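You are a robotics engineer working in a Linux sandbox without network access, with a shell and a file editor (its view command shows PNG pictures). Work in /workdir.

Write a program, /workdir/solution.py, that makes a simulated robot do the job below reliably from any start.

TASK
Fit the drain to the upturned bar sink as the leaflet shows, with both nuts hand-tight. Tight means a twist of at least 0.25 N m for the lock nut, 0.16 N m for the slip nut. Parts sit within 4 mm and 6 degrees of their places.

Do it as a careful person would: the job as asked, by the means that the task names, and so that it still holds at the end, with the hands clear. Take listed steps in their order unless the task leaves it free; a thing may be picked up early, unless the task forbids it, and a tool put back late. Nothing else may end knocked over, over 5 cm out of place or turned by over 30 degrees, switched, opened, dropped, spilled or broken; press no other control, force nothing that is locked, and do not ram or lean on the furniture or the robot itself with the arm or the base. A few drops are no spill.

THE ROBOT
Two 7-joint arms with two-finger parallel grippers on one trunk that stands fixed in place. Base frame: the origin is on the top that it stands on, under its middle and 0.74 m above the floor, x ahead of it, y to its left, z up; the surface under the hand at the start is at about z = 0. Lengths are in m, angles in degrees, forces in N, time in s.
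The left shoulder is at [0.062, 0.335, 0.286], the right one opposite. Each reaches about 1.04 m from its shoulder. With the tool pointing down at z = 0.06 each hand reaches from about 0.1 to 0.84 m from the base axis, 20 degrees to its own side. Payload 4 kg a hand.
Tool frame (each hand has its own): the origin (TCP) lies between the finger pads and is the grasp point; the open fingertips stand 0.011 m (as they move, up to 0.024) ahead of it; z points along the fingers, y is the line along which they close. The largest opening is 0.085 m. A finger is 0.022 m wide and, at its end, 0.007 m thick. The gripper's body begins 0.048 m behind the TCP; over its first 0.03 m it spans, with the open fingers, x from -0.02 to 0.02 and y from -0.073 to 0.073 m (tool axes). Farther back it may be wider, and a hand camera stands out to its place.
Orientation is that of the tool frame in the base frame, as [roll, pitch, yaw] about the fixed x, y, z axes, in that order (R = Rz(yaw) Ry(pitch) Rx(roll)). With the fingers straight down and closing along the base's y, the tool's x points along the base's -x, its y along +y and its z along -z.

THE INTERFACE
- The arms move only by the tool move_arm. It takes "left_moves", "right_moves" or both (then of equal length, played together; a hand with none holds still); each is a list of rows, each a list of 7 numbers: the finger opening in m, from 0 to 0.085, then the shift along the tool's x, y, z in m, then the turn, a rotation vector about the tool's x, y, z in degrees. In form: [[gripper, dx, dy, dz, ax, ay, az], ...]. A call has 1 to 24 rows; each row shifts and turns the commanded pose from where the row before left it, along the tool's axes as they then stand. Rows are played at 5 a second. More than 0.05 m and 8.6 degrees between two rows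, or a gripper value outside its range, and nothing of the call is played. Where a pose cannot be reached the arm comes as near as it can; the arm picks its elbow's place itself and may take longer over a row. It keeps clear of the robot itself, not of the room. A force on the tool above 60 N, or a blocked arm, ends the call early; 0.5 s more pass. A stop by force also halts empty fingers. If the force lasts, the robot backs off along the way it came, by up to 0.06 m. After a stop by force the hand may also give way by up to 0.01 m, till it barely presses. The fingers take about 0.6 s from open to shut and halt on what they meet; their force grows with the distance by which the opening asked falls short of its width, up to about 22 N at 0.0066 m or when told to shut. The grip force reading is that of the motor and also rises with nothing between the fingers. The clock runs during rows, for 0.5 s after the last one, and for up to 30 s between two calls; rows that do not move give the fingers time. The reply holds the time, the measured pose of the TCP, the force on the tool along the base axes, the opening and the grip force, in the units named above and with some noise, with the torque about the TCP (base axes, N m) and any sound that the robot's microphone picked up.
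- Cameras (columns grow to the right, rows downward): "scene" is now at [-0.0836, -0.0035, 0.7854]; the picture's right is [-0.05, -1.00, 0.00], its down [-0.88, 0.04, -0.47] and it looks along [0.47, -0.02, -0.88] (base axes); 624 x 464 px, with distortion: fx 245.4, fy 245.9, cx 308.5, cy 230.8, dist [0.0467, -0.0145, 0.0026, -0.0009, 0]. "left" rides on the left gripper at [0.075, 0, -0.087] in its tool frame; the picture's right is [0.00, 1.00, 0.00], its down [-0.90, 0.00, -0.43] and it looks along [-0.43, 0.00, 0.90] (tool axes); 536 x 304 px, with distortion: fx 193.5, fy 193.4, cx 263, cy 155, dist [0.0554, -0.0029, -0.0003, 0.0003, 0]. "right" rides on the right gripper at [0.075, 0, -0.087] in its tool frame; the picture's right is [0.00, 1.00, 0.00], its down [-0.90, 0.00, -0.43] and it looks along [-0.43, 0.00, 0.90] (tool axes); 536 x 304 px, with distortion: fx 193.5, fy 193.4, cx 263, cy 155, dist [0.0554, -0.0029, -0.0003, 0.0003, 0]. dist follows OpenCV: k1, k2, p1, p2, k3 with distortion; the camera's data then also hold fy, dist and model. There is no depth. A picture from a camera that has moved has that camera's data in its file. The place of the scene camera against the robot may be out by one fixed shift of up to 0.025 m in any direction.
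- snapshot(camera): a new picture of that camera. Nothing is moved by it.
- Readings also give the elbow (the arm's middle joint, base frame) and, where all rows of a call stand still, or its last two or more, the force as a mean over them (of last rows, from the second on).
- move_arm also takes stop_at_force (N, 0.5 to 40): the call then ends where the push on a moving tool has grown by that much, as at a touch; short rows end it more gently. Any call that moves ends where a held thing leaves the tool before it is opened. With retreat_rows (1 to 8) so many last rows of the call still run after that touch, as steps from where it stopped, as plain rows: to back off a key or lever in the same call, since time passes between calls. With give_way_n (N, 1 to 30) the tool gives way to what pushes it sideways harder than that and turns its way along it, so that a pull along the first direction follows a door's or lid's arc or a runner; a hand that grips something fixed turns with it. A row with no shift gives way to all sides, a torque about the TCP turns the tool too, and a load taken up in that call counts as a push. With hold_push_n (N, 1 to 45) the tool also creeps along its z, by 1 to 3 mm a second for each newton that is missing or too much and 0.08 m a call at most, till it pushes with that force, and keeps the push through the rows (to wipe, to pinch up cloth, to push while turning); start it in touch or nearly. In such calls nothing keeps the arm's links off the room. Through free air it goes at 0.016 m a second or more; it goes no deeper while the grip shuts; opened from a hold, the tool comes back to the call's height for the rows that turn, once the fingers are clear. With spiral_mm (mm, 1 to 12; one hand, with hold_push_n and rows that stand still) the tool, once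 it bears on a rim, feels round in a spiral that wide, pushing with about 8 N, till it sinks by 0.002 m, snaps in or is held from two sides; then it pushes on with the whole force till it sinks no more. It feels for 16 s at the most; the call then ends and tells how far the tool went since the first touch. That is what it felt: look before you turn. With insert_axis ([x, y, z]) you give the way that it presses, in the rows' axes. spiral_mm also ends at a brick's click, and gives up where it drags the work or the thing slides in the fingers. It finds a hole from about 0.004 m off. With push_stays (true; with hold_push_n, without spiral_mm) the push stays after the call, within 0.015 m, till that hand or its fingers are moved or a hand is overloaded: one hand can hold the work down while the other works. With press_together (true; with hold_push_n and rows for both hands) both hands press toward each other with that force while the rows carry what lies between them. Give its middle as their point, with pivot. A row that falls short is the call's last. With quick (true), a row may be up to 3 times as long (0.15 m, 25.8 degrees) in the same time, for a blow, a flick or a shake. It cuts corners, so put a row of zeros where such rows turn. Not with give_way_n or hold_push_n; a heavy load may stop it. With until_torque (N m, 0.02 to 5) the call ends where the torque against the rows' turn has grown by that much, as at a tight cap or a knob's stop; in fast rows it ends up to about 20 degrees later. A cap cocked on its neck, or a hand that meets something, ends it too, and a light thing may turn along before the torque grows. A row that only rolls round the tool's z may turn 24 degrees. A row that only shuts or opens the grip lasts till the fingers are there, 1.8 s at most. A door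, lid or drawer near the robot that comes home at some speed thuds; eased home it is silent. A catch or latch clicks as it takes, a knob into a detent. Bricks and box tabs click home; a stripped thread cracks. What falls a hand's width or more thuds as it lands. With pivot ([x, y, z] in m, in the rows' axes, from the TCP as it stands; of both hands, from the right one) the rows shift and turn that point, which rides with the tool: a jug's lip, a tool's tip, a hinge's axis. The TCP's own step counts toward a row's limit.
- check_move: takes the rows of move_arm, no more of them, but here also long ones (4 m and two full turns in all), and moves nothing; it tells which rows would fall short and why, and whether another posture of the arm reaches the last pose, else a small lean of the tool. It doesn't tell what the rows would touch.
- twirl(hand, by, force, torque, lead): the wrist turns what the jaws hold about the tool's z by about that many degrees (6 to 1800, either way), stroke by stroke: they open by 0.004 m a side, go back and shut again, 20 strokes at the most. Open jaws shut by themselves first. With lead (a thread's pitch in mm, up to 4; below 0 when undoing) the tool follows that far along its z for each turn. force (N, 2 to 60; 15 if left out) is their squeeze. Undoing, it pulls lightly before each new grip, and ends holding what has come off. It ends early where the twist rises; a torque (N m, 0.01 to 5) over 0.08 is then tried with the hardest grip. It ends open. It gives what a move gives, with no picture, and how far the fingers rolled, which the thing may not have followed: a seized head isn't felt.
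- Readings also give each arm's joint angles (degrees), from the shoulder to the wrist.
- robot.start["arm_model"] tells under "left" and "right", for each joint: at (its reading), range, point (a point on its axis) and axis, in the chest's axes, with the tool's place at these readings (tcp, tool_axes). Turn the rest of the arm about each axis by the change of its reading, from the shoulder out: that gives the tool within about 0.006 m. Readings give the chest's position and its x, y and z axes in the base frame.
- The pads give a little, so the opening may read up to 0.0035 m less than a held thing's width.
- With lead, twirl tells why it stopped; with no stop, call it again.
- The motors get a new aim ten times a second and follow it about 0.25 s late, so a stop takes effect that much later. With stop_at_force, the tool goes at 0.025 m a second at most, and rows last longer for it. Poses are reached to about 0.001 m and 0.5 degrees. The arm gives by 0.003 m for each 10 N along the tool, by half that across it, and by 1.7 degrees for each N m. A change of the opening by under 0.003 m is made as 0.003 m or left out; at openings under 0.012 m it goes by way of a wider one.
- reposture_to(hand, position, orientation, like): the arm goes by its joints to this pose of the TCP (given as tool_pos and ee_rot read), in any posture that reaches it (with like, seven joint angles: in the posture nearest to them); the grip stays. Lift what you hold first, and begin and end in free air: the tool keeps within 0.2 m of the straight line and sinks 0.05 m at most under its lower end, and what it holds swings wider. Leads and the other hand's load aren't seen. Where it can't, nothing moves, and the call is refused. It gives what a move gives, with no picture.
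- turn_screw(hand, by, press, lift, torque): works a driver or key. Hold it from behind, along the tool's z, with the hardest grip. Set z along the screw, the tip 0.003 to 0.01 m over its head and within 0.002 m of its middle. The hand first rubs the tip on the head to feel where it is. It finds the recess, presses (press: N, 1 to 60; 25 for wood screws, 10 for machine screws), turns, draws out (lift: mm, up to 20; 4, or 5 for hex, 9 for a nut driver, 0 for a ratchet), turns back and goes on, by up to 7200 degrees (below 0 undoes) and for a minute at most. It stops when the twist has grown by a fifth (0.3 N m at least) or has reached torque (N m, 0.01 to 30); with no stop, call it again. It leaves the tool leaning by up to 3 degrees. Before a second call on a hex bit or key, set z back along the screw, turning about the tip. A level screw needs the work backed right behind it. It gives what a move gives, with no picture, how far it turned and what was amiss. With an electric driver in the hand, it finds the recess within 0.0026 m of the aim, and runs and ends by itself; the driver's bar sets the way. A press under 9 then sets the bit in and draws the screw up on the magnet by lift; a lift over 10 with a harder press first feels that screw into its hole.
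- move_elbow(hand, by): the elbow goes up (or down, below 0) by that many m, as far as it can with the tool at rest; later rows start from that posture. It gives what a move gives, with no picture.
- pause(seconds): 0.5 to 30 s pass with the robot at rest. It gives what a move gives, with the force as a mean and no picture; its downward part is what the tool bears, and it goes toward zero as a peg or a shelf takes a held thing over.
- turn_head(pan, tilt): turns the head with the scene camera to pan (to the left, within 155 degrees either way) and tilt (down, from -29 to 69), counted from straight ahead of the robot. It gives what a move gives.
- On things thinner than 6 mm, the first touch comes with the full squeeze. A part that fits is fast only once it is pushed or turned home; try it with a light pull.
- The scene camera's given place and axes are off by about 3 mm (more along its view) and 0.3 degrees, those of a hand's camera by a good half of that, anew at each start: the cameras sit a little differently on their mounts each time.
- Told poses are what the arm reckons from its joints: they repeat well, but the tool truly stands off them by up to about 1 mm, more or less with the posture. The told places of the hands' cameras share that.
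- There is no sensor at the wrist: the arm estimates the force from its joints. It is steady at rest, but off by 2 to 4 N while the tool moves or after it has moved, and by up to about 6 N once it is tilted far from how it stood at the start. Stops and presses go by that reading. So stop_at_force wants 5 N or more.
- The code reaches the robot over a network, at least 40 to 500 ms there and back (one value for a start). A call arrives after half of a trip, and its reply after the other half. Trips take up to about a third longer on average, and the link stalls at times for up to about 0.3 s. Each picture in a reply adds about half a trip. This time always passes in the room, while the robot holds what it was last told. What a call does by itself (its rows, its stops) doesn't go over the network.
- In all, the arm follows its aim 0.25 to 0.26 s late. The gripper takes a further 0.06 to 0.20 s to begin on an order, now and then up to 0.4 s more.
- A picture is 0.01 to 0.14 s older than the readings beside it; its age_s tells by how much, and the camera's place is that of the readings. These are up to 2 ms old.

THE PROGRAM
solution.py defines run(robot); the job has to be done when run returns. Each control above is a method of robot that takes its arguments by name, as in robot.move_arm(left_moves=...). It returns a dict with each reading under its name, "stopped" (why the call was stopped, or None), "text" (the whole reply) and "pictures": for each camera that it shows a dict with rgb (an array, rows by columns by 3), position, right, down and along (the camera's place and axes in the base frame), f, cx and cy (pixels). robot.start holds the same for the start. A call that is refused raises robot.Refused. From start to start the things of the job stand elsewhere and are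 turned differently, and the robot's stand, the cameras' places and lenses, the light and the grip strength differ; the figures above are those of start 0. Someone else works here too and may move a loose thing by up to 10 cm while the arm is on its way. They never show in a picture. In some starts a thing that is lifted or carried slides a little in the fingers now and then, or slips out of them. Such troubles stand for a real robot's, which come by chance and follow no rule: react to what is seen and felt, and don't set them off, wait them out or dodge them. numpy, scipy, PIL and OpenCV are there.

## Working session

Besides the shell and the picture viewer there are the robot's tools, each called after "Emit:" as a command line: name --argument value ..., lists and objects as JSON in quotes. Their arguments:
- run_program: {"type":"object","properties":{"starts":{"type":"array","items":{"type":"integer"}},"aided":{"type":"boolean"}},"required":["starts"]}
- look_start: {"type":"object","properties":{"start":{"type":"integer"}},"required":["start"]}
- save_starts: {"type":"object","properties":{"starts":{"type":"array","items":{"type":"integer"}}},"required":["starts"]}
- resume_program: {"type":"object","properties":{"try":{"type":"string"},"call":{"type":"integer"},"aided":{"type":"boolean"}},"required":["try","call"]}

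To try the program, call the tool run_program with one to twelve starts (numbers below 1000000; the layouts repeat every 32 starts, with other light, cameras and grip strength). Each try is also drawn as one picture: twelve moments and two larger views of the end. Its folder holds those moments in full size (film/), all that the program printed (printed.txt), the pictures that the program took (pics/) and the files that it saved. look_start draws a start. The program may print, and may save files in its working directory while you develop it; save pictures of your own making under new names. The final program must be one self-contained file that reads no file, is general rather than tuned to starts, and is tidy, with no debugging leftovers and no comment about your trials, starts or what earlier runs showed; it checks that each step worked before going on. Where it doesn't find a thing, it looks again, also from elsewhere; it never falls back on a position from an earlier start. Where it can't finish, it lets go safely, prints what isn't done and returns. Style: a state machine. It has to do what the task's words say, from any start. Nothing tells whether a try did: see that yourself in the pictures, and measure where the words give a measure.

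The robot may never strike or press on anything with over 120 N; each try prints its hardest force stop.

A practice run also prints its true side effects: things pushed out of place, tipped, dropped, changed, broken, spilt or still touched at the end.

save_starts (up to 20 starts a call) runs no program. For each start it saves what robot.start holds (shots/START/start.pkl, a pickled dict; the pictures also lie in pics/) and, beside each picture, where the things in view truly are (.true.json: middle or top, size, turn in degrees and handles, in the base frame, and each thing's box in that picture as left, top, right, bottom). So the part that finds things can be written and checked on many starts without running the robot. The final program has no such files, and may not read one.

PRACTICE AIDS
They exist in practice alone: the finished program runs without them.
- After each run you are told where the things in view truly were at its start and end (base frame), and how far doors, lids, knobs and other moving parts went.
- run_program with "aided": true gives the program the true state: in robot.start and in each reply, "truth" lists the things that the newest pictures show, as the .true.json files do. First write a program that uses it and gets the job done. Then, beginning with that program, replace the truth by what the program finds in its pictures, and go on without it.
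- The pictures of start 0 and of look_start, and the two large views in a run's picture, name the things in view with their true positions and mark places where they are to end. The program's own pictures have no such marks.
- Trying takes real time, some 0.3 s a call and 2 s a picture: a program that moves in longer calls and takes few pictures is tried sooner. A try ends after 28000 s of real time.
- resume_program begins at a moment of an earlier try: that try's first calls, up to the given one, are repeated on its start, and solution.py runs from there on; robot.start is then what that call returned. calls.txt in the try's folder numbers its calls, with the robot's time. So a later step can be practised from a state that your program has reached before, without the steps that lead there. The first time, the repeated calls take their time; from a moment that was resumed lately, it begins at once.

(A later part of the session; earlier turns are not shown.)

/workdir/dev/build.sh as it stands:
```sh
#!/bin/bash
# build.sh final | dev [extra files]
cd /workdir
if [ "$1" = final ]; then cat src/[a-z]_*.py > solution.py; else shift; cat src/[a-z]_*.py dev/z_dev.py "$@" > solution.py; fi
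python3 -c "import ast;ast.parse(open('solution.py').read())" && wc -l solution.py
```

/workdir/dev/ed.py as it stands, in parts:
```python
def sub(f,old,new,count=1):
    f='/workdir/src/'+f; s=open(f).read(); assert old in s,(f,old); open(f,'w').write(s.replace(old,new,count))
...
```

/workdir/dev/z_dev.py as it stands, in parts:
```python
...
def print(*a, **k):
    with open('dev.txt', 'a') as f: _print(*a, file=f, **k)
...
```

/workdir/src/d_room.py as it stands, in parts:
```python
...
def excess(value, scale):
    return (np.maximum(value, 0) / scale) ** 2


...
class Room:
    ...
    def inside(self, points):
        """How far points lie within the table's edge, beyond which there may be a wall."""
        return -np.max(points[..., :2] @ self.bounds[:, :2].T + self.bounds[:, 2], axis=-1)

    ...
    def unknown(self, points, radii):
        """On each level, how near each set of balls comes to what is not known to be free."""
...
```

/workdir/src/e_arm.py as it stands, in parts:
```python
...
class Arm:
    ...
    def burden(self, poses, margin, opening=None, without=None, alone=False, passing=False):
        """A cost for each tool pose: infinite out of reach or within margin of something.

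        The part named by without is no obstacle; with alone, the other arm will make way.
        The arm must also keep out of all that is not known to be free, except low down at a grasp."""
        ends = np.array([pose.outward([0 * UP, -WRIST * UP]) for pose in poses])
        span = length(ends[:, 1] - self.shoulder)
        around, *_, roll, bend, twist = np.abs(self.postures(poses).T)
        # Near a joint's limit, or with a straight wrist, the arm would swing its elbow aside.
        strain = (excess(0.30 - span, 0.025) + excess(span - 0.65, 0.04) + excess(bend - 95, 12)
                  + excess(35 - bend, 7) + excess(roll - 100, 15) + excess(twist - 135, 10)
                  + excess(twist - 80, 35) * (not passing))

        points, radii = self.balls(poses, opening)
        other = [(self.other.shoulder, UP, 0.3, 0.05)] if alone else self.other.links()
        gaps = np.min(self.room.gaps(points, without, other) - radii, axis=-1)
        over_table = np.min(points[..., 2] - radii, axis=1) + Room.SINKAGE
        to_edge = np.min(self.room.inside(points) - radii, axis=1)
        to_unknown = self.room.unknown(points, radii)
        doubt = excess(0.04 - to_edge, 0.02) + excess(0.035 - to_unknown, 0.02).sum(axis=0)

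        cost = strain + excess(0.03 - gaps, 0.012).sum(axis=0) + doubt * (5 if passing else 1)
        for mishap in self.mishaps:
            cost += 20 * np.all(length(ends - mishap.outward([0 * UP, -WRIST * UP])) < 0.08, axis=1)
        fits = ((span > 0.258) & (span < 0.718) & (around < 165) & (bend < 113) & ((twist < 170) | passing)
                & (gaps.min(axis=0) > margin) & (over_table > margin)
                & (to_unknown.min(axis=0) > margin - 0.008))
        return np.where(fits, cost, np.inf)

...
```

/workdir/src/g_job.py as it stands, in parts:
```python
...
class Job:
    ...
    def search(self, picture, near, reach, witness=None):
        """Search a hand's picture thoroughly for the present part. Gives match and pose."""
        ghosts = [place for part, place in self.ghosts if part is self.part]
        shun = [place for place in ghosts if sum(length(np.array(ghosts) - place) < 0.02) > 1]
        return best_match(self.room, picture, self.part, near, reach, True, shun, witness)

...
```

```bash
cd /workdir && ls runs | sed 's/_start.*//' | sort | uniq -c | tail -22 | tr '\n' ' '; echo; for r in $(ls runs | sed 's/_start.*//' | sort -u | tail -22); do ls runs/${r}_*/dev.txt >/dev/null 2>&1 && python3 - $r <<'E'
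import sys,re,glob,numpy as np
r=sys.argv[1]; L=[]
for f in glob.glob(f'/workdir/runs/{r}_*/dev.txt'):
    for l in open(f):
        m=re.search(r'travel .* q \[(-?\d+), (-?\d+),',l)
        if m: L.append(int(m.group(2)))
L=np.array(L)
if len(L): print(r,len(L),[(t,int((L<t).sum())) for t in (-10,-15,-20,-25,-30)])
E
done; cat dev/plan2.py; grep -l "leant" runs/*/printed.txt runs/*/dev.txt 2>/dev/null | tail -30
```

```text
      1 080       1 081       1 082       1 083       1 084      12 085       1 086       1 087       1 088       1 089       1 090      12 091       1 092      12 093      12 094       1 095       1 096       1 097       3 098       1 099       8 100       1 101 
085 668 [(-10, 25), (-15, 21), (-20, 10), (-25, 1), (-30, 1)]
086 16 [(-10, 0), (-15, 0), (-20, 0), (-25, 0), (-30, 0)]
087 16 [(-10, 3), (-15, 2), (-20, 1), (-25, 0), (-30, 0)]
088 14 [(-10, 3), (-15, 1), (-20, 0), (-25, 0), (-30, 0)]
089 19 [(-10, 0), (-15, 0), (-20, 0), (-25, 0), (-30, 0)]
090 15 [(-10, 1), (-15, 1), (-20, 0), (-25, 0), (-30, 0)]
091 597 [(-10, 26), (-15, 23), (-20, 9), (-25, 0), (-30, 0)]
092 39 [(-10, 3), (-15, 2), (-20, 1), (-25, 0), (-30, 0)]
098 148 [(-10, 5), (-15, 4), (-20, 3), (-25, 0), (-30, 0)]
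100 725 [(-10, 28), (-15, 23), (-20, 11), (-25, 0), (-30, 0)]
"""planner Monte Carlo incl. odd postures: plan2.py N seed runs..."""
from plan import *
import plan
TRACE=[]
def follow2(self,poses,*a,**k):
    TRACE.extend(self.postures(poses)); follow(self,poses)
Arm.follow=follow2
Arm.feel_toward=lambda s,g,**k:(s.follow([g]),False)[1]
def trial2(job,part,pose):
    room=job.room; room.loose[part]=pose; place=pose.p*[1,1,0]; stage='look'
    job.footings=np.zeros(len(SPOKES))
    try:
        poses=[p for more in (0,.07,.2) for p in views(place,0.29+more,(25,10,0))]
        costs=[room.behind_sink(place+circle(0.04,0),eye).sum()+120*(length(eye-place)-0.29) for eye in (p.outward(CAMERA) for p in poses)]
        goals=job.choose(poses,lambda arm:costs,None,opening=WIDEST); job.arm.travel(goals,opening=WIDEST)
        stage='grasps'; opening=0.032 if pinched(part,pose) else min(span(part,pose)+0.022,WIDEST)
        for k in range(6):
            goals=[backed(g,STANDOFF) for g in job.grasps(opening)]; arm=job.arm
            job.attempts.append((part,backed(goals[0],-STANDOFF)))
            try: goal=arm.travel(goals,opening=WIDEST); break
            except NoWay:
                if k==5: stage='way in'; raise
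        arm.go([backed(goal,-STANDOFF)]); job.link.readings[arm.name+'_opening']=span(part,pose); arm.grasp(part,pose); del room.loose[part]; arm.withdraw()
        stage='carry'
        if awkward(part,arm.slant): raise NoWay('awkward')
        job.carry(); return 'ok side' if sidelong(part,arm.slant) else 'ok'
    except NoWay as e:
        if stage!='carry': return 'FAIL '+stage
        try:
            job.put_on_clearing(); t=angle_between(room.loose[part].axis,UP); return 'aside %s'%('up' if t<25 else 'tilt')
        except NoWay: return 'FAIL stuck'
KINDS=[(SLIP_NUT,'up'),(SLIP_NUT,'down'),(WASHER,'down'),(TAILPIECE,'side'),(RING,'up'),(GASKET,'up'),(SHELL,'down'),(SHELL,'side'),(LOCK_NUT,'up')]
if os.environ.get("K"): KINDS=[KINDS[int(k)] for k in os.environ["K"]]
def one(a):
    run,N,seed=a; rng=np.random.default_rng(seed+int(run[9:]))
    L=load(run); upto=[r['n'] for r in L if r['part']=='lock shell'][0]
    base,T=replay(run,upto); st=pickle.load(open('/workdir/shots/%d/start.pkl'%(int(run[9:])%32),'rb')); base.room.pan=st['head pan, tilt'][0]
    T0=truth(int(run[9:])); base.link.readings={k:v for k,v in base.link.readings.items() if k!='pictures'}; base.link.robot=None
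    for p in PARTS:
        t=T0.get(p.name) or T0.get('flanged '+p.name) or T.get(p.name)
        if t: base.room.loose[p]=Pose(np.array([*t['centre'][:2],0.]),np.eye(3))
    base.room.fitted={}
    for a,s in zip(base.arms,(1,-1)): setarm(base,a.name,a.shoulder*[1,1,0]+[0.2,0.2*s,0.38],45*s,0,[0]*7)
    out=[]
    for i in range(N):
        job=copy.deepcopy(base,{id(p):p for p in PARTS}); part,kind=KINDS[i%len(KINDS)]; room=job.room
        for p in PARTS[:PARTS.index(part)]: room.fitted[p]=TIGHT_SEAT.get(p,p.seat); job.tight.add(p); room.loose.pop(p,None)
        if part not in room.loose: continue
        at=room.loose.pop(part).p
        for _ in range(200):
            s=rng.uniform(0,0.8)*(kind!='up' or part in RINGS)
            place=(at*(1-s)+s*room.sink.p*[1,1,0])+rng.uniform(0.0,0.1)*heading(rng.uniform(0,360))
            if room.gaps(place[None]+0.01*UP).min()>part.radius+0.02 and room.inside(place)>0.06 and room.beside_sink(place)>part.radius+0.04 and room.unknown(place[None,None],np.zeros(1))[0,0]>part.radius+0.01: break
        else: continue
        axis={'up':UP,'down':-UP}.get(kind); 
        if axis is None: axis=turn(ROLLING[part]*heading(rng.uniform(0,360)))@UP
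        TRACE.clear(); r=trial2(job,part,lying(part,place,axis)); Q=np.abs(np.array(TRACE or [[0,0,0,0,0,90,0]]))
        out.append((part.name+' '+kind,r,Q[:,4].max(),Q[:,5].min(),Q[:,6].max(),run,np.round(place,3)))
    return out
if __name__=='__main__':
    from multiprocessing import Pool
    runs=[r for r in RUNS if r[:3]=='091']
    with Pool(os.cpu_count()) as P: R=sum(P.map(one,[(r,int(sys.argv[1]),int(sys.argv[2])) for r in runs]),[])
    pickle.dump(R,open('/tmp/plan2.pkl','wb'))
    for k in dict.fromkeys(r[0] for r in R):
        X=[r for r in R if r[0]==k]; A=np.array([r[2:5] for r in X])
        print('%-22s'%k,len(X),'q7>150: %d >165: %d  q5>120: %d  bend<20: %d'%((A[:,2]>150).sum(),(A[:,2]>165).sum(),(A[:,0]>120).sum(),(A[:,1]<20).sum()),dict(Counter(r[1] for r in X)))
runs/031_start4/printed.txt
runs/095_start108/printed.txt
runs/101_start7/printed.txt
runs/053_start55/dev.txt
runs/098_start5/dev.txt
runs/100_start7/dev.txt
```

```bash
cd /workdir/dev && dev_out=$(../dev/build.sh final) && (time python3 plan2.py 45 1) 2>&1 | cut -c1-220 && python3 - <<'E'
from ed import *
import inspect
print(inspect.getsource(sub))
E
```

```text
slip nut up            60 q7>150: 3 >165: 0  q5>120: 0  bend<20: 2 {'ok side': 56, 'ok': 4}
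slip nut down          60 q7>150: 16 >165: 7  q5>120: 3  bend<20: 1 {'aside tilt': 60}
tailpiece washer down  60 q7>150: 20 >165: 5  q5>120: 0  bend<20: 0 {'aside tilt': 60}
tailpiece side         60 q7>150: 3 >165: 3  q5>120: 0  bend<20: 1 {'aside up': 46, 'aside tilt': 13, 'FAIL grasps': 1}
lock shell down        60 q7>150: 6 >165: 1  q5>120: 2  bend<20: 0 {'aside tilt': 57, 'FAIL grasps': 3}
lock shell side        60 q7>150: 1 >165: 0  q5>120: 2  bend<20: 1 {'aside tilt': 55, 'FAIL stuck': 1, 'FAIL grasps': 4}
lock nut up            60 q7>150: 0 >165: 0  q5>120: 0  bend<20: 0 {'ok': 60}
rubber gasket up       11 q7>150: 0 >165: 0  q5>120: 0  bend<20: 0 {'ok': 11}
friction ring up       5 q7>150: 0 >165: 0  q5>120: 0  bend<20: 0 {'ok': 4, 'FAIL grasps': 1}

real	3m8.552s
user	6m5.096s
sys	0m1.199s
def sub(f,old,new,count=1):
    f='/workdir/src/'+f; s=open(f).read(); assert old in s,(f,old); open(f,'w').write(s.replace(old,new,count))
```

```bash
cd /workdir/dev && python3 - <<'E'
from ed import *
sub('e_arm.py','''        to_edge = np.min(self.room.inside(points) - radii, axis=1)
        to_unknown = self.room.unknown(points, radii)
        doubt = excess(0.04 - to_edge, 0.02) + excess(0.035 - to_unknown, 0.02).sum(axis=0)
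''','''        to_edge = self.room.inside(points) - radii
        to_unknown = self.room.unknown(points, radii)
        doubt = (excess(0.04 - to_edge.min(axis=1), 0.02) + excess(0.035 - to_unknown, 0.02).sum(axis=0)
                 + excess(0.025 - to_edge[:, -2], 0.006))       # the elbow may swing back into a wall
''')
E
../dev/build.sh final && (time python3 plan2.py 45 1) 2>&1 | cut -c1-220
```

```text
2145 solution.py
slip nut up            60 q7>150: 3 >165: 0  q5>120: 0  bend<20: 2 {'ok side': 56, 'ok': 4}
slip nut down          60 q7>150: 16 >165: 7  q5>120: 3  bend<20: 1 {'aside tilt': 60}
tailpiece washer down  60 q7>150: 20 >165: 5  q5>120: 0  bend<20: 0 {'aside tilt': 60}
tailpiece side         60 q7>150: 3 >165: 3  q5>120: 0  bend<20: 1 {'aside up': 46, 'aside tilt': 13, 'FAIL grasps': 1}
lock shell down        60 q7>150: 6 >165: 1  q5>120: 2  bend<20: 0 {'aside tilt': 57, 'FAIL grasps': 3}
lock shell side        60 q7>150: 1 >165: 0  q5>120: 2  bend<20: 1 {'aside tilt': 55, 'FAIL stuck': 1, 'FAIL grasps': 4}
lock nut up            60 q7>150: 0 >165: 0  q5>120: 0  bend<20: 0 {'ok': 60}
rubber gasket up       11 q7>150: 0 >165: 0  q5>120: 0  bend<20: 0 {'ok': 11}
friction ring up       5 q7>150: 0 >165: 0  q5>120: 0  bend<20: 0 {'ok': 4, 'FAIL grasps': 1}

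real	3m7.492s
user	6m4.482s
sys	0m1.036s
```

```bash
cd /workdir && grep -v -E "hardest press of base|stops so far: [0-9]+'\]$" runs/100_start7/dev.txt | awk '/635 tube_offset/{f=1} f' | cut -c1-165 | head -120
```

```text
    635 tube_offset [1.0, 0.2, -0.0]
    638 left feel_toward False left [0.0, 0.2, -0.2] F [2.0, -0.9, -0.6] foot 0.1882
== check [slip nut] call 640 t=1259
    643 right travel [ 0.265 -0.685  0.38 ] yaw -60 lean 0 q [-58, 13, 3, 78, -1, 89, 1]
    647 left travel [ 0.335 -0.193  0.288] yaw 45 lean -22 q [45, 38, -12, 60, -14, 79, -97]
    648 locate_sink True [292.0, -236.0] yaw 135.0 err [1.0, -1.0]
    648 fit_seated slip nut None true [0.291, -0.235, 0.199] [0.192, 0.207] tilt 0 yaw -120.0
    648 best_match slip nut e3 0.43 at [355.7, -297.2, 144.2] tilt 41 err [69.3, -64.1, -49.1] (true tilt 0)
The slip nut is not in its place.
    648 fit_seated tailpiece [0.0, 0.0, 0.0] tilt 0 true [0.291, -0.235, 0.233] [0.195, 0.271] tilt 0 yaw 119.0
== find [slip nut] call 648 t=1268
    652 left travel [ 0.265 -0.228  0.371] yaw -15 lean 25 q [76, 31, -11, 58, 29, 82, -72]
    653 locate_sink True [292.1, -236.1] yaw 134.8 err [1.1, -1.1]
    653 best_match slip nut e3 0.59 at [291.1, -242.9, 250.6] tilt 8 err [-0.8, -8.4, 59.0] (true tilt 0)
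    657 left travel [0.277 0.205 0.38 ] yaw -30 lean 0 q [27, -9, -2, 101, 0, 88, 1]
    670 right travel [-0.23 -0.04  0.38] yaw 135 lean 0 q [129, 14, -8, 78, 2, 89, -2]
    671 best_match slip nut e1 0.26 at [-336.0, -98.6, -0.0] tilt 0 err [-627.0, 136.4, -191.5] (true tilt 0)
    674 left travel [0.224 0.286 0.38 ] yaw -15 lean 0 q [21, -20, 4, 108, 1, 92, -2]
    676 best_match slip nut e3 0.51 at [-87.7, 3.0, 39.8] tilt 56 err [-378.9, 231.8, -155.0] (true tilt 0)
     >> check 3 m and 3.0 degrees; no clear posture reaches the last pose from here; it does with the tool turned by [-14.0, -4.0, 0.0] degrees about the base axes)
     >> check  m and 12.0 degrees; no clear posture reaches the last pose from here; it does with the tool turned by [-14.0, -4.0, 0.0] degrees about the base axes)
     >> check 5 m and 3.0 degrees; no clear posture reaches the last pose from here; it does with the tool turned by [-14.0, -4.0, 0.0] degrees about the base axes)
     >> check  m and 10.0 degrees; no clear posture reaches the last pose from here; it does with the tool turned by [-13.0, -8.0, 0.0] degrees about the base axes)
     >> check  m and 14.0 degrees; no clear posture reaches the last pose from here; it does with the tool turned by [-13.0, -8.0, 0.0] degrees about the base axes)
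     >> check 1 m and 0.0 degrees; no clear posture reaches the last pose from here; it does with the tool turned by [-13.0, -8.0, 0.0] degrees about the base axes)
     >> check  m and 8.0 degrees; no clear posture reaches the last pose from here; it does with the tool turned by [-11.0, -11.0, 0.0] degrees about the base axes)
     >> check m and 12.0 degrees; no clear posture reaches the last pose from here; it does with the tool turned by [-11.0, -11.0, 0.0] degrees about the base axes)
     >> check  m and 0.0 degrees; no clear posture reaches the last pose from here; it does with the tool turned by [-11.0, -11.0, 0.0] degrees about the base axes)
     >> check  m and 13.0 degrees; no clear posture reaches the last pose from here; it does with the tool turned by [-8.0, -13.0, 0.0] degrees about the base axes)
     >> check 3 m and 8.0 degrees; no clear posture reaches the last pose from here; it does with the tool turned by [-8.0, -13.0, 0.0] degrees about the base axes)
     >> check 8 m and 0.0 degrees; no clear posture reaches the last pose from here; it does with the tool turned by [-8.0, -13.0, 0.0] degrees about the base axes)
     >> check 24 m and 7.0 degrees; no clear posture reaches the last pose from here; it does with the tool turned by [-15.0, 0.0, 0.0] degrees about the base axes)
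     >> check 4 m and 12.0 degrees; no clear posture reaches the last pose from here; it does with the tool turned by [-15.0, 0.0, 0.0] degrees about the base axes)
     >> check 04 m and 2.0 degrees; no clear posture reaches the last pose from here; it does with the tool turned by [-15.0, 0.0, 0.0] degrees about the base axes)
     >> check  m and 12.0 degrees; no clear posture reaches the last pose from here; it does with the tool turned by [-14.0, -4.0, 0.0] degrees about the base axes)
     >> check 2 m and 8.0 degrees; no clear posture reaches the last pose from here; it does with the tool turned by [-14.0, -4.0, 0.0] degrees about the base axes)
     >> check  m and 11.0 degrees; no clear posture reaches the last pose from here; it does with the tool turned by [-14.0, -4.0, 0.0] degrees about the base axes)
     >> check w 2, 3, 4, 5, 6, 7, 8 (row 2: the arm would meet the robot's body; short by 0.006 m and 4.0 degrees; another posture of the arm reaches the last pose)
     >> check  4, 5, 6, 7, 8, 9, 10 (row 2: the arm would meet the robot's body; short by 0.009 m and 9.0 degrees; another posture of the arm reaches the last pose)
     >> check 8, 9, 10, 11, 12, 13 (row 4: the arm would meet the robot's body; short by 0.012 m and 15.0 degrees; another posture of the arm reaches the last pose)
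     >> check rt: row 3, 4, 5, 6, 7 (row 3: the arm would meet the robot's body; short by 0.006 m and 3.0 degrees; another posture of the arm reaches the last pose)
     >> check  3, 4, 5, 6, 7, 8, 9 (row 3: the arm would meet the robot's body; short by 0.018 m and 14.0 degrees; another posture of the arm reaches the last pose)
     >> check 5, 6, 7, 8, 9, 10, 11 (row 2: the arm would meet the robot's body; short by 0.006 m and 6.0 degrees; another posture of the arm reaches the last pose)
    702 best_match slip nut e3 0.53 at [-85.3, 34.0, 22.8] tilt 61 err [-379.7, 274.6, -172.5] (true tilt 0)
     >> check 3 m and 0.0 degrees; no clear posture reaches the last pose from here; it does with the tool turned by [-11.0, 11.0, 0.0] degrees about the base axes)
     >> check 3 m and 0.0 degrees; no clear posture reaches the last pose from here; it does with the tool turned by [-11.0, 11.0, 0.0] degrees about the base axes)
     >> check 1 m and 0.0 degrees; no clear posture reaches the last pose from here; it does with the tool turned by [-11.0, 11.0, 0.0] degrees about the base axes)
     >> check 36 m and 2.0 degrees; no clear posture reaches the last pose from here; it does with the tool turned by [-13.0, 8.0, 0.0] degrees about the base axes)
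     >> check 19 m and 2.0 degrees; no clear posture reaches the last pose from here; it does with the tool turned by [-13.0, 8.0, 0.0] degrees about the base axes)
     >> check 31 m and 3.0 degrees; no clear posture reaches the last pose from here; it does with the tool turned by [-13.0, 8.0, 0.0] degrees about the base axes)
     >> check  row 1, 2, 3, 4, 5, 6 (row 1: the arm would meet the robot's body; short by 0.004 m and 0.0 degrees; another posture of the arm reaches the last pose)
     >> check  row 1, 2, 3, 4, 5, 6 (row 1: the arm would meet the robot's body; short by 0.026 m and 2.0 degrees; another posture of the arm reaches the last pose)
     >> check short: row 1, 2, 3, 4 (row 1: the arm would meet the robot's body; short by 0.024 m and 2.0 degrees; another posture of the arm reaches the last pose)
     >> check 32 m and 4.0 degrees; no clear posture reaches the last pose from here; it does with the tool turned by [-14.0, 4.0, 0.0] degrees about the base axes)
     >> check 17 m and 3.0 degrees; no clear posture reaches the last pose from here; it does with the tool turned by [-14.0, 4.0, 0.0] degrees about the base axes)
     >> check 16 m and 4.0 degrees; no clear posture reaches the last pose from here; it does with the tool turned by [-14.0, 4.0, 0.0] degrees about the base axes)
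     >> check 27 m and 5.0 degrees; no clear posture reaches the last pose from here; it does with the tool turned by [-15.0, 0.0, 0.0] degrees about the base axes)
     >> check 04 m and 1.0 degrees; no clear posture reaches the last pose from here; it does with the tool turned by [-15.0, 0.0, 0.0] degrees about the base axes)
     >> check 08 m and 3.0 degrees; no clear posture reaches the last pose from here; it does with the tool turned by [-15.0, 0.0, 0.0] degrees about the base axes)
     >> check 6 m and 7.0 degrees; no clear posture reaches the last pose from here; it does with the tool turned by [-14.0, -4.0, 0.0] degrees about the base axes)
     >> check 7 m and 9.0 degrees; no clear posture reaches the last pose from here; it does with the tool turned by [-14.0, -4.0, 0.0] degrees about the base axes)
     >> check 4 m and 2.0 degrees; no clear posture reaches the last pose from here; it does with the tool turned by [-14.0, -4.0, 0.0] degrees about the base axes)
     >> check 6 m and 5.0 degrees; no clear posture reaches the last pose from here; it does with the tool turned by [-13.0, -7.0, 0.0] degrees about the base axes)
     >> check 9 m and 8.0 degrees; no clear posture reaches the last pose from here; it does with the tool turned by [-13.0, -7.0, 0.0] degrees about the base axes)
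     >> check  m and 11.0 degrees; no clear posture reaches the last pose from here; it does with the tool turned by [-13.0, -7.0, 0.0] degrees about the base axes)
     >> check  m and 8.0 degrees; no clear posture reaches the last pose from here; it does with the tool turned by [-11.0, -11.0, 0.0] degrees about the base axes)
     >> check m and 12.0 degrees; no clear posture reaches the last pose from here; it does with the tool turned by [-11.0, -11.0, 0.0] degrees about the base axes)
     >> check  m and 9.0 degrees; no clear posture reaches the last pose from here; it does with the tool turned by [-11.0, -11.0, 0.0] degrees about the base axes)
    728 best_match slip nut e3 0.45 at [-133.7, -15.0, 25.9] tilt 85 err [-423.7, 212.6, -172.5] (true tilt 0)
     >> check , 10, 11, 12, 13, 14 (row 1: the arm would meet the robot's body; short by 0.085 m and 12.0 degrees; another posture of the arm reaches the last pose)
     >> check 8, 9, 10, 11, 12, 13 (row 1: the arm would meet the robot's body; short by 0.083 m and 12.0 degrees; another posture of the arm reaches the last pose)
     >> check , 10, 11, 12, 13, 14 (row 1: the arm would meet the robot's body; short by 0.085 m and 12.0 degrees; another posture of the arm reaches the last pose)
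     >> check 9, 20, 21, 22, 23, 24 (row 1: the arm would meet the robot's body; short by 0.034 m and 5.0 degrees; another posture of the arm reaches the last pose)
     >> check 8, 9, 10, 11, 12, 13 (row 1: the arm would meet the robot's body; short by 0.083 m and 12.0 degrees; another posture of the arm reaches the last pose)
     >> check , 10, 11, 12, 13, 14 (row 1: the arm would meet the robot's body; short by 0.085 m and 12.0 degrees; another posture of the arm reaches the last pose)
     >> check 8, 9, 10, 11, 12, 13 (row 1: the arm would meet the robot's body; short by 0.083 m and 12.0 degrees; another posture of the arm reaches the last pose)
     >> check , 10, 11, 12, 13, 14 (row 1: the arm would meet the robot's body; short by 0.085 m and 12.0 degrees; another posture of the arm reaches the last pose)
     >> check 9, 20, 21, 22, 23, 24 (row 1: the arm would meet the robot's body; short by 0.034 m and 5.0 degrees; another posture of the arm reaches the last pose)
     >> check 8, 9, 10, 11, 12, 13 (row 1: the arm would meet the robot's body; short by 0.083 m and 12.0 degrees; another posture of the arm reaches the last pose)
     >> check , 10, 11, 12, 13, 14 (row 1: the arm would meet the robot's body; short by 0.085 m and 12.0 degrees; another posture of the arm reaches the last pose)
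     >> check 8, 9, 10, 11, 12, 13 (row 1: the arm would meet the robot's body; short by 0.083 m and 12.0 degrees; another posture of the arm reaches the last pose)
     >> check , 10, 11, 12, 13, 14 (row 1: the arm would meet the robot's body; short by 0.085 m and 12.0 degrees; another posture of the arm reaches the last pose)
     >> check 8, 9, 10, 11, 12, 13 (row 1: the arm would meet the robot's body; short by 0.083 m and 12.0 degrees; another posture of the arm reaches the last pose)
     >> check 9, 20, 21, 22, 23, 24 (row 1: the arm would meet the robot's body; short by 0.034 m and 5.0 degrees; another posture of the arm reaches the last pose)
     >> check , 10, 11, 12, 13, 14 (row 1: the arm would meet the robot's body; short by 0.085 m and 12.0 degrees; another posture of the arm reaches the last pose)
     >> check 8, 9, 10, 11, 12, 13 (row 1: the arm would meet the robot's body; short by 0.083 m and 12.0 degrees; another posture of the arm reaches the last pose)
     >> check , 10, 11, 12, 13, 14 (row 1: the arm would meet the robot's body; short by 0.085 m and 12.0 degrees; another posture of the arm reaches the last pose)
     >> check 8, 9, 10, 11, 12, 13 (row 1: the arm would meet the robot's body; short by 0.083 m and 12.0 degrees; another posture of the arm reaches the last pose)
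     >> check 9, 20, 21, 22, 23, 24 (row 1: the arm would meet the robot's body; short by 0.034 m and 5.0 degrees; another posture of the arm reaches the last pose)
    752 left travel [ 0.265 -0.229  0.306] yaw -15 lean 25 q [72, 33, -17, 68, 34, 74, -78]
    753 locate_sink True [292.2, -236.2] yaw 134.9 err [1.2, -1.2]
    753 best_match slip nut e3 0.73 at [293.8, -236.6, 236.3] tilt 21 err [0.2, -1.2, 44.3] (true tilt 0)
    758 left travel [ 0.286 -0.209  0.416] yaw -75 lean 25 q [63, 20, -3, 67, -3, 68, 10]
    759 best_match slip nut W e3 0.82 at [295.8, -233.6, 214.5] tilt 23 err [2.7, -0.7, 22.4] (true tilt 0)
== fetch [slip nut] call 759 t=1410
== pick [slip nut] call 759 t=1410
    762 left travel [ 0.297 -0.212  0.311] yaw -121 lean 17 q [52, 30, -13, 68, -6, 68, 60]
    763 again 0.59 at [294.2, -232.7, 214.5] tilt 23 err [1.2, 0.2, 22.4] (true tilt 0)
    763 best_match slip nut W e3 0.59 at [289.5, -235.2, 230.1] tilt 7 err [-0.7, -0.4, 38.5] (true tilt 0)
== find [slip nut] call 763 t=1420
    766 left travel [ 0.303 -0.206  0.394] yaw -105 lean 25 q [49, 26, -12, 63, -13, 74, 48]
    767 locate_sink True [292.6, -236.9] yaw 134.9 err [1.6, -1.9]
    767 best_match slip nut e3 0.78 at [293.8, -240.5, 212.9] tilt 19 err [2.1, -3.2, 21.1] (true tilt 0)
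    771 left travel [0.224 0.286 0.38 ] yaw -15 lean 0 q [25, -20, 6, 109, 2, 92, -4]
     >> check , 10, 11, 12, 13, 14 (row 1: the arm would meet the robot's body; short by 0.085 m and 12.0 degrees; another posture of the arm reaches the last pose)
     >> check , 10, 11, 12, 13, 14 (row 1: the arm would meet the robot's body; short by 0.085 m and 12.0 degrees; another posture of the arm reaches the last pose)
     >> check 8, 9, 10, 11, 12, 13 (row 1: the arm would meet the robot's body; short by 0.083 m and 12.0 degrees; another posture of the arm reaches the last pose)
     >> check 8, 9, 10, 11, 12, 13 (row 1: the arm would meet the robot's body; short by 0.083 m and 12.0 degrees; another posture of the arm reaches the last pose)
     >> check , 10, 11, 12, 13, 14 (row 1: the arm would meet the robot's body; short by 0.085 m and 12.0 degrees; another posture of the arm reaches the last pose)
    780 left travel [ 0.274 -0.22   0.392] yaw -45 lean 25 q [64, 23, -17, 68, 22, 69, -38]
    781 best_match slip nut W e3 0.83 at [293.4, -230.0, 219.4] tilt 28 err [1.6, 1.6, 27.0] (true tilt 0)
== fetch [slip nut] call 781 t=1453
== pick [slip nut] call 781 t=1453
    785 left travel [ 0.283 -0.219  0.318] yaw -92 lean 13 q [68, 29, -1, 67, 2, 69, 23]
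    786 again 0.61 at [290.9, -233.7, 222.4] tilt 21 err [-0.8, -1.3, 30.4] (true tilt 0)
    786 best_match slip nut W e3 0.67 at [289.6, -234.7, 210.8] tilt 11 err [-1.0, -1.2, 19.2] (true tilt 0)
== pick [slip nut] call 786 t=1465
    789 left travel [ 0.294 -0.196  0.302] yaw -90 lean 29 q [50, 22, -10, 88, -18, 48, 41]
    790 again 0.63 at [290.0, -235.6, 210.8] tilt 11 err [-0.5, -2.0, 19.2] (true tilt 0)
    790 best_match slip nut W e3 0.00 ([0.291, -0.235, 0.199], 0)
```

```bash
cd /workdir && sed -n 305,412p src/g_job.py
```

```text
        self.missed.add(part)
        self.ghosts.clear()
        return self.check

    def note_found(self, picture, pose):
        room = self.room
        room.loose = {part: at for part, at in room.loose.items() if length(at.p - pose.p) > 0.025}
        room.loose[self.part], room.last_seen[self.part] = pose, pose.p
        self.witness = picture
        if self.part in RINGS and picture.opening > 0.06:
            self.footings = footing(picture, pose)

    def look_again(self, picture, sure, enough):
        """The present part's pose from closer by, or None. A match under sure starts a search."""
        part, before = self.part, self.room.loose[self.part]
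        match, pose = fit_resting(self.room, picture, part, before)
        if match < sure:
            better, other = self.search(picture, before.p, 0.15, self.witness)
            if better > max(match + 0.05, CLOSE_MATCH):
                match, pose = better, other
        if match < enough:
            self.ghosts.append((part, before.p))
            return None
        self.note_found(picture, pose)
        return pose

    def hidden(self, hand):
        """Whether the sink hides the present part from the camera of a hand at this pose."""
        points = self.room.loose[self.part].outward(self.part.cloud[::5])
        return self.room.behind_sink(points, hand.outward(CAMERA)).mean() > 0.3

    def grasps(self, opening):
        """Choose an arm for the present part. Gives grasps after which it reaches the outlet."""
        part, pose = self.part, self.room.loose[self.part]
        poses, costs = (ring_grasps(self.room, part, pose, self.footings) if part in RINGS
                        else lip_grasps(pose) if pinched(part, pose) else round_grasps(part, pose))
        held = np.array([pose.axis @ grasp.R for grasp in poses])
        slants = np.round(np.degrees(np.arctan2(held[:, 0], -held[:, 2])))
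        costs += self.wariness(poses) + [10 * self.hidden(grasp) for grasp in poses]
        if upright(pose):
            usual = excess(np.abs(slants), 11 if part in RINGS + (WASHER,) else 18) + 25 * (part is SLIP_NUT)
            costs += np.where(sidelong(part, slants), slants / 16, usual) + 8 * awkward(part, slants)
        else:
            costs += excess(np.abs(slants) - 45, 15)
        above = self.room.on_outlet(self.room.stack_top() + 0.03)

        def extra(arm):
            def burden(poses):
                return arm.burden(poses, SNUG, opening, part, alone=True)

            onward = {slant: burden([jaw_pose(above, yaw, slant, part.width, part.grip)
                                     for yaw in YAWS]).min() for slant in set(slants)}
            return (costs + burden([backed(grasp, STANDOFF) for grasp in poses]) / 3
                    + [min(onward[slant], 30) * upright(pose) for slant in slants])

        return self.choose(poses, extra, margin=SNUG, opening=opening, without=part)

    def pick(self):
        """Take the present part, with one look from just behind the grasp and one from there."""
        part, room = self.part, self.room
        pose = room.loose[part]
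        opening = 0.032 if pinched(part, pose) else min(span(part, pose) + 0.022, WIDEST)
        goals = [backed(grasp, STANDOFF) for grasp in self.grasps(opening)]
        arm = self.arm
        if not arm.calibrated:
            self.calibrate()
        self.attempts.append((part, backed(goals[0], -STANDOFF)))
        goal = arm.travel(goals, lambda goal: [backed(goal, -STANDOFF)], opening=WIDEST)
        self.attempts[-1] = (part, backed(goal, -STANDOFF))
        picture = arm.picture()
        self.note_waiting(picture)
        seen = self.look_again(picture, 0.78 if upright(pose) else 0.9, CLOSE_MATCH)
        if seen is None:
            return self.find
        if differ(seen, pose, 0.006, 8):
            self.attempts.pop()
            return self.pick
        self.reach_round(seen, backed(goal, -STANDOFF).moved(seen.p - pose.p), opening)
        there = seen if self.hidden(arm.pose) else self.look_again(arm.picture(), 0.55, 0.4)
        if there is None or differ(there, seen, 0.005, 12):
            arm.go([goal], step=0.015)
            return self.pick if there else self.find
        arm.grasp(part, seen)
        self.attempts.pop()
        del room.loose[part]
        on_drain = room.on_drain(part, seen)
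        if not on_drain:
            arm.withdraw()
        elif arm.feel_toward(arm.aim.moved(max(room.stack_top() + 0.015 - seen.p[2], 0.01) * UP), 12):
            arm.release(opening)
            raise Setback(f"the {part.name} does not come off the drain")
        return self.set_aside if awkward(part, arm.slant) or (on_drain and part in PERCHED) else self.carry

    def reach_round(self, pose, grasp, opening):
        """Feel the way to a grasp. At a ring the fingertips go on down, past it or to the ground."""
        arm, part = self.arm, self.part
        arm.jaws = opening
        arm.settle(backed(grasp, STANDOFF - 0.02))
        touched = arm.feel_toward(grasp, force=10)
        if touched and length(arm.pose.p - grasp.p) > 0.007:
            arm.go([backed(grasp, STANDOFF)], step=0.015)
            raise Setback(f"the fingers met something on the way to the {part.name}")
        if part in RINGS:
            if touched or arm.feel_toward(grasp.moved(-0.007 * pose.axis), force=7, step=0.002):
                arm.go([arm.aim.moved(-0.0028 * UP)])
        elif touched:
            arm.rise(0.002)
        else:
```

```bash
cd /workdir && cat src/f_eyes.py; cat dev/fake.py | head -60
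```

```text
# ---------------------------------------------------------------------------- finding things

LEVEL = np.eye(3)[:2]
SPOKES = np.arange(0, 360, 10)          # bearings from the middle of a ring
CLOSE_MATCH, FAR_MATCH = 0.6, 0.4       # least match in a hand's picture and in the scene's


def fit_beside(picture, outline_at, guess, shifts, spread, either=False):
    """Fit a pose, beginning from the shift of the guess that matches best."""
    merit = picture.match(outline_at(guess), guess, shifts, either)
    return fit(picture, outline_at, guess.moved(shifts[merit.argmax()]), spread, either=either)


def find_pads(room, picture, held=(), play=0.0):
    """The sink's pose in a picture, its height free by about play; None if its pads do not show."""
    others = room.stack() + list(held) if room.sink else []
    for guess in (room.sink, None):
        if guess is None:
            guess, others = search_sink(picture), list(held)
        match, pose = fit_beside(picture, lambda pose: pad_outline(pose, picture.camera.p, others), guess,
                                 grid(0.036, 0.0015, LEVEL), (0.03, 0.03, play, 0, 0, 10))
        if match > 0.65:
            return pose
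    return None


def locate_sink(room, picture, held=()):
    """Update the sink's pose from a picture. Tells whether its pads show there."""
    pose = find_pads(room, picture, held)
    room.sink = pose or room.sink
    return pose is not None


def mount_error(room, pictures):
    """The error of a camera's mount that makes the pads agree in its pictures, or None."""
    def misses(x):
        sink = nudged(room.sink, np.array([x[6], x[7], 0, 0, 0, x[8]]))
        for picture, _ in views:
            picture.remount(x[:6])
        return np.concatenate([edge_misses(picture, sink, edges) for picture, edges in views])

    views = []
    for picture in pictures:
        pose = find_pads(room, picture, play=0.005)
        if pose:
            room.sink = pose.moved((SINK_TOP - pose.p[2]) * UP)
            outline = pad_outline(pose, picture.camera.p, room.stack(), 0.002)
            views.append((picture, picture.edges(outline, pose, 1.5)))
    if not views:
        return None
    x = solve(misses, np.zeros(9), np.array([0.002, 0.002, 0.003, 0.2, 0.2, 0.2, 0.02, 0.02, 5]))
    room.sink = nudged(room.sink, np.array([x[6], x[7], 0, 0, 0, x[8]]))
    return x[:6]


def supports(room, picture, part, near, reach, fallen, propped):
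    """Sets of spots in a picture on which a part might rest."""
    levels = [0.0] + [REST_TOP] * (part in RINGS or propped)
    if fallen and part in room.lifted and picture.hand is not None:
        levels += list(np.arange(SINK_TOP, room.stack_top() + 0.01, 0.02 if propped else 1))
    for z in levels:
        spots = picture.ground(z, 3 if propped else 2)
        if near is not None:
            spots = spots[length((spots - near)[:, :2]) < reach]
        from_outlet = length((spots - room.sink.p)[:, :2])
        if z > SINK_TOP:
            yield spots[from_outlet < 0.03 + part.radius / 2]
        elif z == SINK_TOP:
            yield spots[room.beside_sink(spots) < 0]
        else:
            keep = (room.beside_sink(spots) > 0) & (length(spots[:, :2]) > 0.05)
            for other, pose in room.loose.items():
                if other in PARTS[:PARTS.index(part)]:
                    keep &= length((spots - pose.p)[:, :2]) > other.radius
            yield spots[keep & (room.inside(spots) > -0.1)]


def postures(part):
    """Sets of axes with which a part might rest, whether it is then propped up, and a handicap."""
    yield [UP], False, 0.0
    if part in (WASHER, TAILPIECE, SLIP_NUT, SHELL):
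        yield [-UP], False, 0.03
    if part in ROLLING:
        yield [turn(ROLLING[part] * heading(a)) @ UP for a in range(0, 360, 15)], False, 0.03
    for tilt in (0, 12, 25, 40, 56, 72) if part in RINGS + (SHELL,) else (0, 18, 40, 65, 90):
        axes = [turn(tilt * heading(a)) @ UP for a in range(0, 360 if tilt else 1, 30)]
        yield axes, True, 0.03 if part in RINGS else 0.06


def plausible(room, picture, part, pose, slack):
    """Whether a part could have this pose: it is not within anything, and most of it shows."""
    points, eye = pose.outward(part.cloud), picture.camera.p
    if room.depth_within(points, without=part).max() > slack:
        return False
    shows = picture.sees(points) & ~room.behind_sink(points, eye)
    for other, at in room.screens(part):
        shows &= cast(other, at.inward(eye), (points - eye) @ at.R)[0] > 1
    if shows.mean() < 0.55:
        return False
    face = shows & (cast(part, pose.inward(eye), (points - eye) @ pose.R)[1] > 0.5)
    _, green, blue = picture.at(picture.colour, picture.pixels(points[face])).T
    if part.tint == "bright" and blue.sum() < 0.72 * green.sum():       # brass, not steel
        return False
    if part is TAILPIECE:       # the dark pads have much the same outline
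        return np.sum(blue > (1.15 if on_sink(pose) else 0.85)) > len(blue) / 2
    outline = part_outline(part, pose, eye, (), part.radius / 8)
    if part is SHELL and on_side(pose) and pose.axis[2] < 0.2:      # a plain shape, that much else has
        return picture.amid_table(outline, pose)
    return len(outline.points) > 55


def doubtful(pose):
    """Whether a sighting needs a second one: the sink's edges mislead, and so do odd postures."""
    return on_sink(pose) or abs(pose.axis[2]) < 0.97


def must_lie_flat(picture, part, pose):
    """Whether a part is nearly level, with bare table all round and so nothing to prop it up."""
    around = pose.outward(part.height / 2 * UP) * [1, 1, 0] + circle(part.radius + 0.02, 0, 24)
    return part not in RINGS and abs(pose.axis[2]) > 0.85 and picture.shows_table(around)


def flipped(part, pose):
    return pose.carrying(Pose(part.height * UP, turn([180, 0, 0])))


def slid(picture, pose, point, z):
    """A pose slid along the line of sight through a point of it, till that is at the level z."""
    ray = picture.camera.p - point
    return pose.moved(ray * (z - point[2]) / ray[2])


def grounded(room, picture, part, pose):
    """A low pose, brought to rest on the table or on the sink's rim."""
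    points = pose.outward(part.cloud)
    foot = points[points[:, 2] < points[:, 2].min() + 0.001].mean(axis=0)
    return slid(picture, pose, foot, room.ground(foot)) if foot[2] < RIM_TOP + 0.002 else pose


def sharpened(room, picture, part, guess):
    """The pose close to a tilted guess, and on the same level, that matches best."""
    shifts, level = grid(0.0045, 0.0015, LEVEL), guess.outward(part.cloud)[:, 2].min()
    for step in (0.16, 0.08):
        foot, tries = np.array([*guess.outward(part.height / 2 * UP)[:2], level]), []
        for axis in unit(np.vstack([UP, circle(step, 1, 6)])) @ guess.R.T:
            pose = lying(part, foot, axis)
            outline = part_outline(part, pose, picture.camera.p, room.screens(part), part.radius / 6)
            merit = picture.match(outline, pose, shifts, on_sink(pose))
            tries.append((merit.max(), pose.moved(shifts[merit.argmax()])))
        guess = max(tries, key=rating)[1]
    return guess


def fit_resting(room, picture, part, guess):
    """Fit a part near a guess; unless it is clearly propped up, it rests as in the guess."""
    def fit_near(start, spread=(0.01, 0.01, 0, 0, 0, 8)):
        return fit_part(picture, part, grounded(room, picture, part, start), spread,
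                        room.screens(part), either=on_sink(guess))

    match, pose = fit_near(guess)
    if picture.hand is None:
        return match, pose
    if part is WASHER or (part is TAILPIECE and on_side(pose)):      # much alike either way round
        other = fit_near(flipped(part, pose))
        if misfit(picture, part, other[1]) < misfit(picture, part, pose) - 0.1:
            match, pose = other
    for _ in range(0 if must_lie_flat(picture, part, pose) else 3):
        better, loose = fit_near(pose, (0.005, 0.005, 0.005, 8, 8, 8))
        if better < match + (0.02 if 0.05 < abs(pose.axis[2]) < 0.995 else 0.08):
            break
        match, pose = better, loose
    if part in RINGS and abs(pose.axis[2]) > 0.99 and abs(pose.p[2] - REST_TOP) < 0.014:
        on_rest = fit_near(slid(picture, Pose(pose.p, np.eye(3)), pose.p, REST_TOP))
        if on_rest[0] > match - 0.07:
            match, pose = on_rest
    return match, flipped(part, pose) if part in RINGS + (LOCK_NUT,) and pose.axis[2] < 0 else pose


def sight(room, picture, part, near=None, reach=0.15, thorough=False, shun=()):
    """The pose of a part in a picture, or None."""
    match, pose = best_match(room, picture, part, near, reach, thorough, shun)
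    return pose if match > (FAR_MATCH if picture.hand is None else CLOSE_MATCH) else None


def best_match(room, picture, part, near=None, reach=0.15, thorough=False, shun=(), witness=None):
    """What looks most like a part, as match and pose. A thorough search tries odd postures too.

    A doubtful pose must also show in the witness picture."""
    best, sure = (0.0, None), False
    for axes, propped, handicap in itertools.islice(postures(part), None if thorough else 1):
        if propped and sure:
            break
        guesses = []
        for spots in supports(room, picture, part, near, reach, thorough, propped):
            for place in shun:
                spots = spots[length((spots - place)[:, :2]) > 0.035]
            for axis in axes:
                guesses += search_part(picture, part, axis, spots)
        guesses = (guess for _, guess in sorted(guesses, key=rating, reverse=True)
                   if plausible(room, picture, part, guess, 0.012)
                   and not (propped and must_lie_flat(picture, part, guess)))
        for guess in itertools.islice(guesses, 4):
            if propped or (part is SHELL and on_side(guess)):
                guess = sharpened(room, picture, part, guess)
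            match, pose = fit_resting(room, picture, part, guess)
            if match - handicap < best[0] or not plausible(room, picture, part, pose, 0.005):
                continue
            if not (witness and doubtful(pose)) or fit_resting(room, witness, part, pose)[0] > CLOSE_MATCH:
                best = (match - handicap, pose)
        sure = not propped and best[0] > (0.95 if part in RINGS else 0.78)
    return best


def fit_held(picture, part, held):
    """Where a held part now is in the tool frame: as it was, unless it has clearly slid.

    A part between the jaws can only sink and pitch; a ring, pinched by its wall, can do more."""
    hand, ring, starts = picture.hand, part in RINGS, []
    axes, before = attitude(hand.yaw), hand.carrying(held)
    unmoved, _ = fit_part(picture, part, before, (5e-4, 5e-4, 5e-4, 0, 1, 0), (), axes, True)
    slides = np.array([(x, 0, z) for x in range(-10 * ring, 10 * ring + 1, 2)
                       for z in range(-2, 13)]) @ axes.T / 1000
    for pitch, droop in itertools.product((0, -7, 7, -14, 14, -22, 22), (0, -8, 8) if ring else [0]):
        guess = nudged(before, np.array([0, 0, 0, droop, pitch, 0]), axes, (part.grip + 0.004) * UP)
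        outline = part_outline(part, guess, picture.camera.p)
        merit = picture.match(outline, guess, slides, True) - 0.004 * abs(pitch)
        starts.append((merit.max(), guess.moved(slides[merit.argmax()])))
    spread = (0.003, 0.002, 0.003, 5, 5, 0) if ring else (7e-4, 5e-4, 0.002, 0, 3, 0)
    match, pose = fit_part(picture, part, max(starts, key=rating)[1], spread, (), axes, True)
    return pose.seen_from(hand) if match > max(unmoved + (0.06 if ring else 0.15), 0.55) else held


def fit_from_above(picture, part, held):
    """Where a held part now is in the tool frame, seen along its axis, so that no tilt shows."""
    match, pose = fit_beside(picture, lambda pose: part_outline(part, pose, picture.camera.p, (), 0.002),
                             picture.hand.carrying(held), grid(0.006, 0.0005, LEVEL),
                             (0.0015, 0.0015, 0, 0, 0, 0), either=True)
    return pose.seen_from(picture.hand) if match > 0.45 else held


def tube_offset(room, picture, nut):
    """How far the tailpiece, seen through the slip nut, is off the outlet's axis; None if gone."""
    def mouth(pose):
        outline = part_outline(TAILPIECE, pose, picture.camera.p, [(SLIP_NUT, nut)], 0.002)
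        return outline.only((outline.points[:, 2] > 0.075) & (length(outline.points[:, :2]) < 0.017))

    seat = room.on_outlet(TAILPIECE.seat)
    match, pose = fit_beside(picture, mouth, seat, grid(0.004, 0.0005, LEVEL), (0.003, 0.003, 0, 0, 0, 0))
    return pose.p - seat.p if match > CLOSE_MATCH else None


def fit_seated(room, picture, part):
    """The pose of a part at its place on the outlet, square or cocked; None if it is not there."""
    seat, others = room.on_outlet(part.seat), room.stack(without=part)
    square, _ = fit_part(picture, part, seat, (4e-4, 4e-4, 0.001, 0, 0, 0), others, either=True)
    if part in NUTS:        # turning squares a nut up
        return seat if square > (0.35 if part is LOCK_NUT else 0.55) else None
    guesses = [lying(part, seat.p, axis) for axis in [UP, *unit(circle(0.18, 1, 6))]]
    match, pose = max((fit_part(picture, part, guess, (0.003, 0.003, 0.003, 6, 6, 0), others,
                                either=True) for guess in guesses), key=rating)
    if match > max(square + (0.04 if part in RINGS else 0.12), CLOSE_MATCH) and not seated(room, part, pose):
        return pose
    return seat if square > 0.55 else None


def seated(room, part, pose):
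    return (angle_between(pose.axis, UP) < 5 and pose.p[2] < part.seat + 0.003
            and length((pose.p - room.sink.p)[:2]) < 0.0035 and pose.p[2] > part.seat - 0.005)


def footing(picture, ring):
    """For each of SPOKES, a cost for what the fingers would meet if they pinched the ring there.

    Edges beside the wall tell of uneven ground; on the rest, the place is between the ribs."""
    x, y = np.mgrid[-0.08:0.08:0.001, -0.08:0.08:0.001]
    level = ring.p + np.dstack([x, y, 0 * x]) @ tipped_to(ring.axis).T
    uv = picture.pixels(level).astype(np.float32)
    flat = cv2.remap(np.log(picture.tinted("light")), uv[..., 0], uv[..., 1], cv2.INTER_LINEAR)
    along_x, along_y = np.gradient(cv2.GaussianBlur(flat, (0, 0), 1.0))
    slopes = np.where(picture.sees(level), along_x + 1j * along_y, 0)
    costs = []
    for spoke in SPOKES:
        place = (x + 1j * y) * np.exp(-1j * np.radians(spoke))
        lanes = (np.abs(np.abs(place.real - WALL) - 0.018) < 0.007) & (np.abs(place.imag) < 0.016)
        costs.append(np.mean(np.abs(slopes[lanes]) ** 2) / 0.03 ** 2)
    if abs(ring.p[2] - REST_TOP) < 0.004 and angle_between(ring.axis, UP) < 5:
        ribs = np.degrees(np.angle(np.sum(slopes[np.hypot(x, y) < 0.038] ** 2))) / 2 + 90
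        return np.array(costs) / 10 + np.minimum(excess(np.abs(wrap(2 * (SPOKES - ribs))) / 2, 9), 16)
    return np.array(costs)


from ds import *
S0=pickle.load(open('/workdir/shots/0/start.pkl','rb'))
class FR:
    class Refused(Exception): pass
    def __init__(s): s.start=dict(S0)
def setarm(job,name,p,yaw,lean,q=None):
    arm=job.arms[HANDS.index(name)]; R=attitude(yaw,lean); rd=job.link.readings
    rd[name+'_tool_pos']=list(p); rd[name+'_ee_rot']=Rotation.from_matrix(R).as_euler('xyz',degrees=True).tolist()
    arm.aim=arm.pose; rd[name+'_elbow']=arm.elbows(arm.aim.outward(-WRIST*UP)).tolist()
    if q is not None: rd[name+'_joint angles']=q
    return arm
def replay(run,upto):
    job=Job(FR()); room=job.room; L=[r for r in load(run) if r['n']<=upto]
    r=L[-1]; room.sink=Pose(*r['sink']); room.fitted={NAMES[k]:v for k,v in r['fitted'].items()}
    T={}
    for r in L: T.update(r['truth'])
    for p in PARTS:
        if p not in room.fitted and p.name in T: room.loose[p]=Pose(np.array(T[p.name]['centre'])-p.height/2*UP,np.eye(3))
    for r in L:
        if r['state'] in('survey','find','pick','check'): room.note(rpic(r))
    return job,T
def freemap(room,paths=(),s=4):
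    ims=[]
    for k in range(len(room.free)):
        im=np.dstack([np.where(room.leeway[k]>0,255,0)]*3).astype(np.uint8); im[room.inside(room.cells)<0]=(120,60,60)
        im=cv2.resize(im[::-1,::-1],None,fx=s,fy=s,interpolation=0)
        for path,c in paths:
            for p in path:
                i,j=(p[:2]-room.CORNER)/room.CELL
                cv2.circle(im,(int((159.5-j)*s),int((127.5-i)*s)),2,c,-1)
        ims.append(im)
    return ims
```

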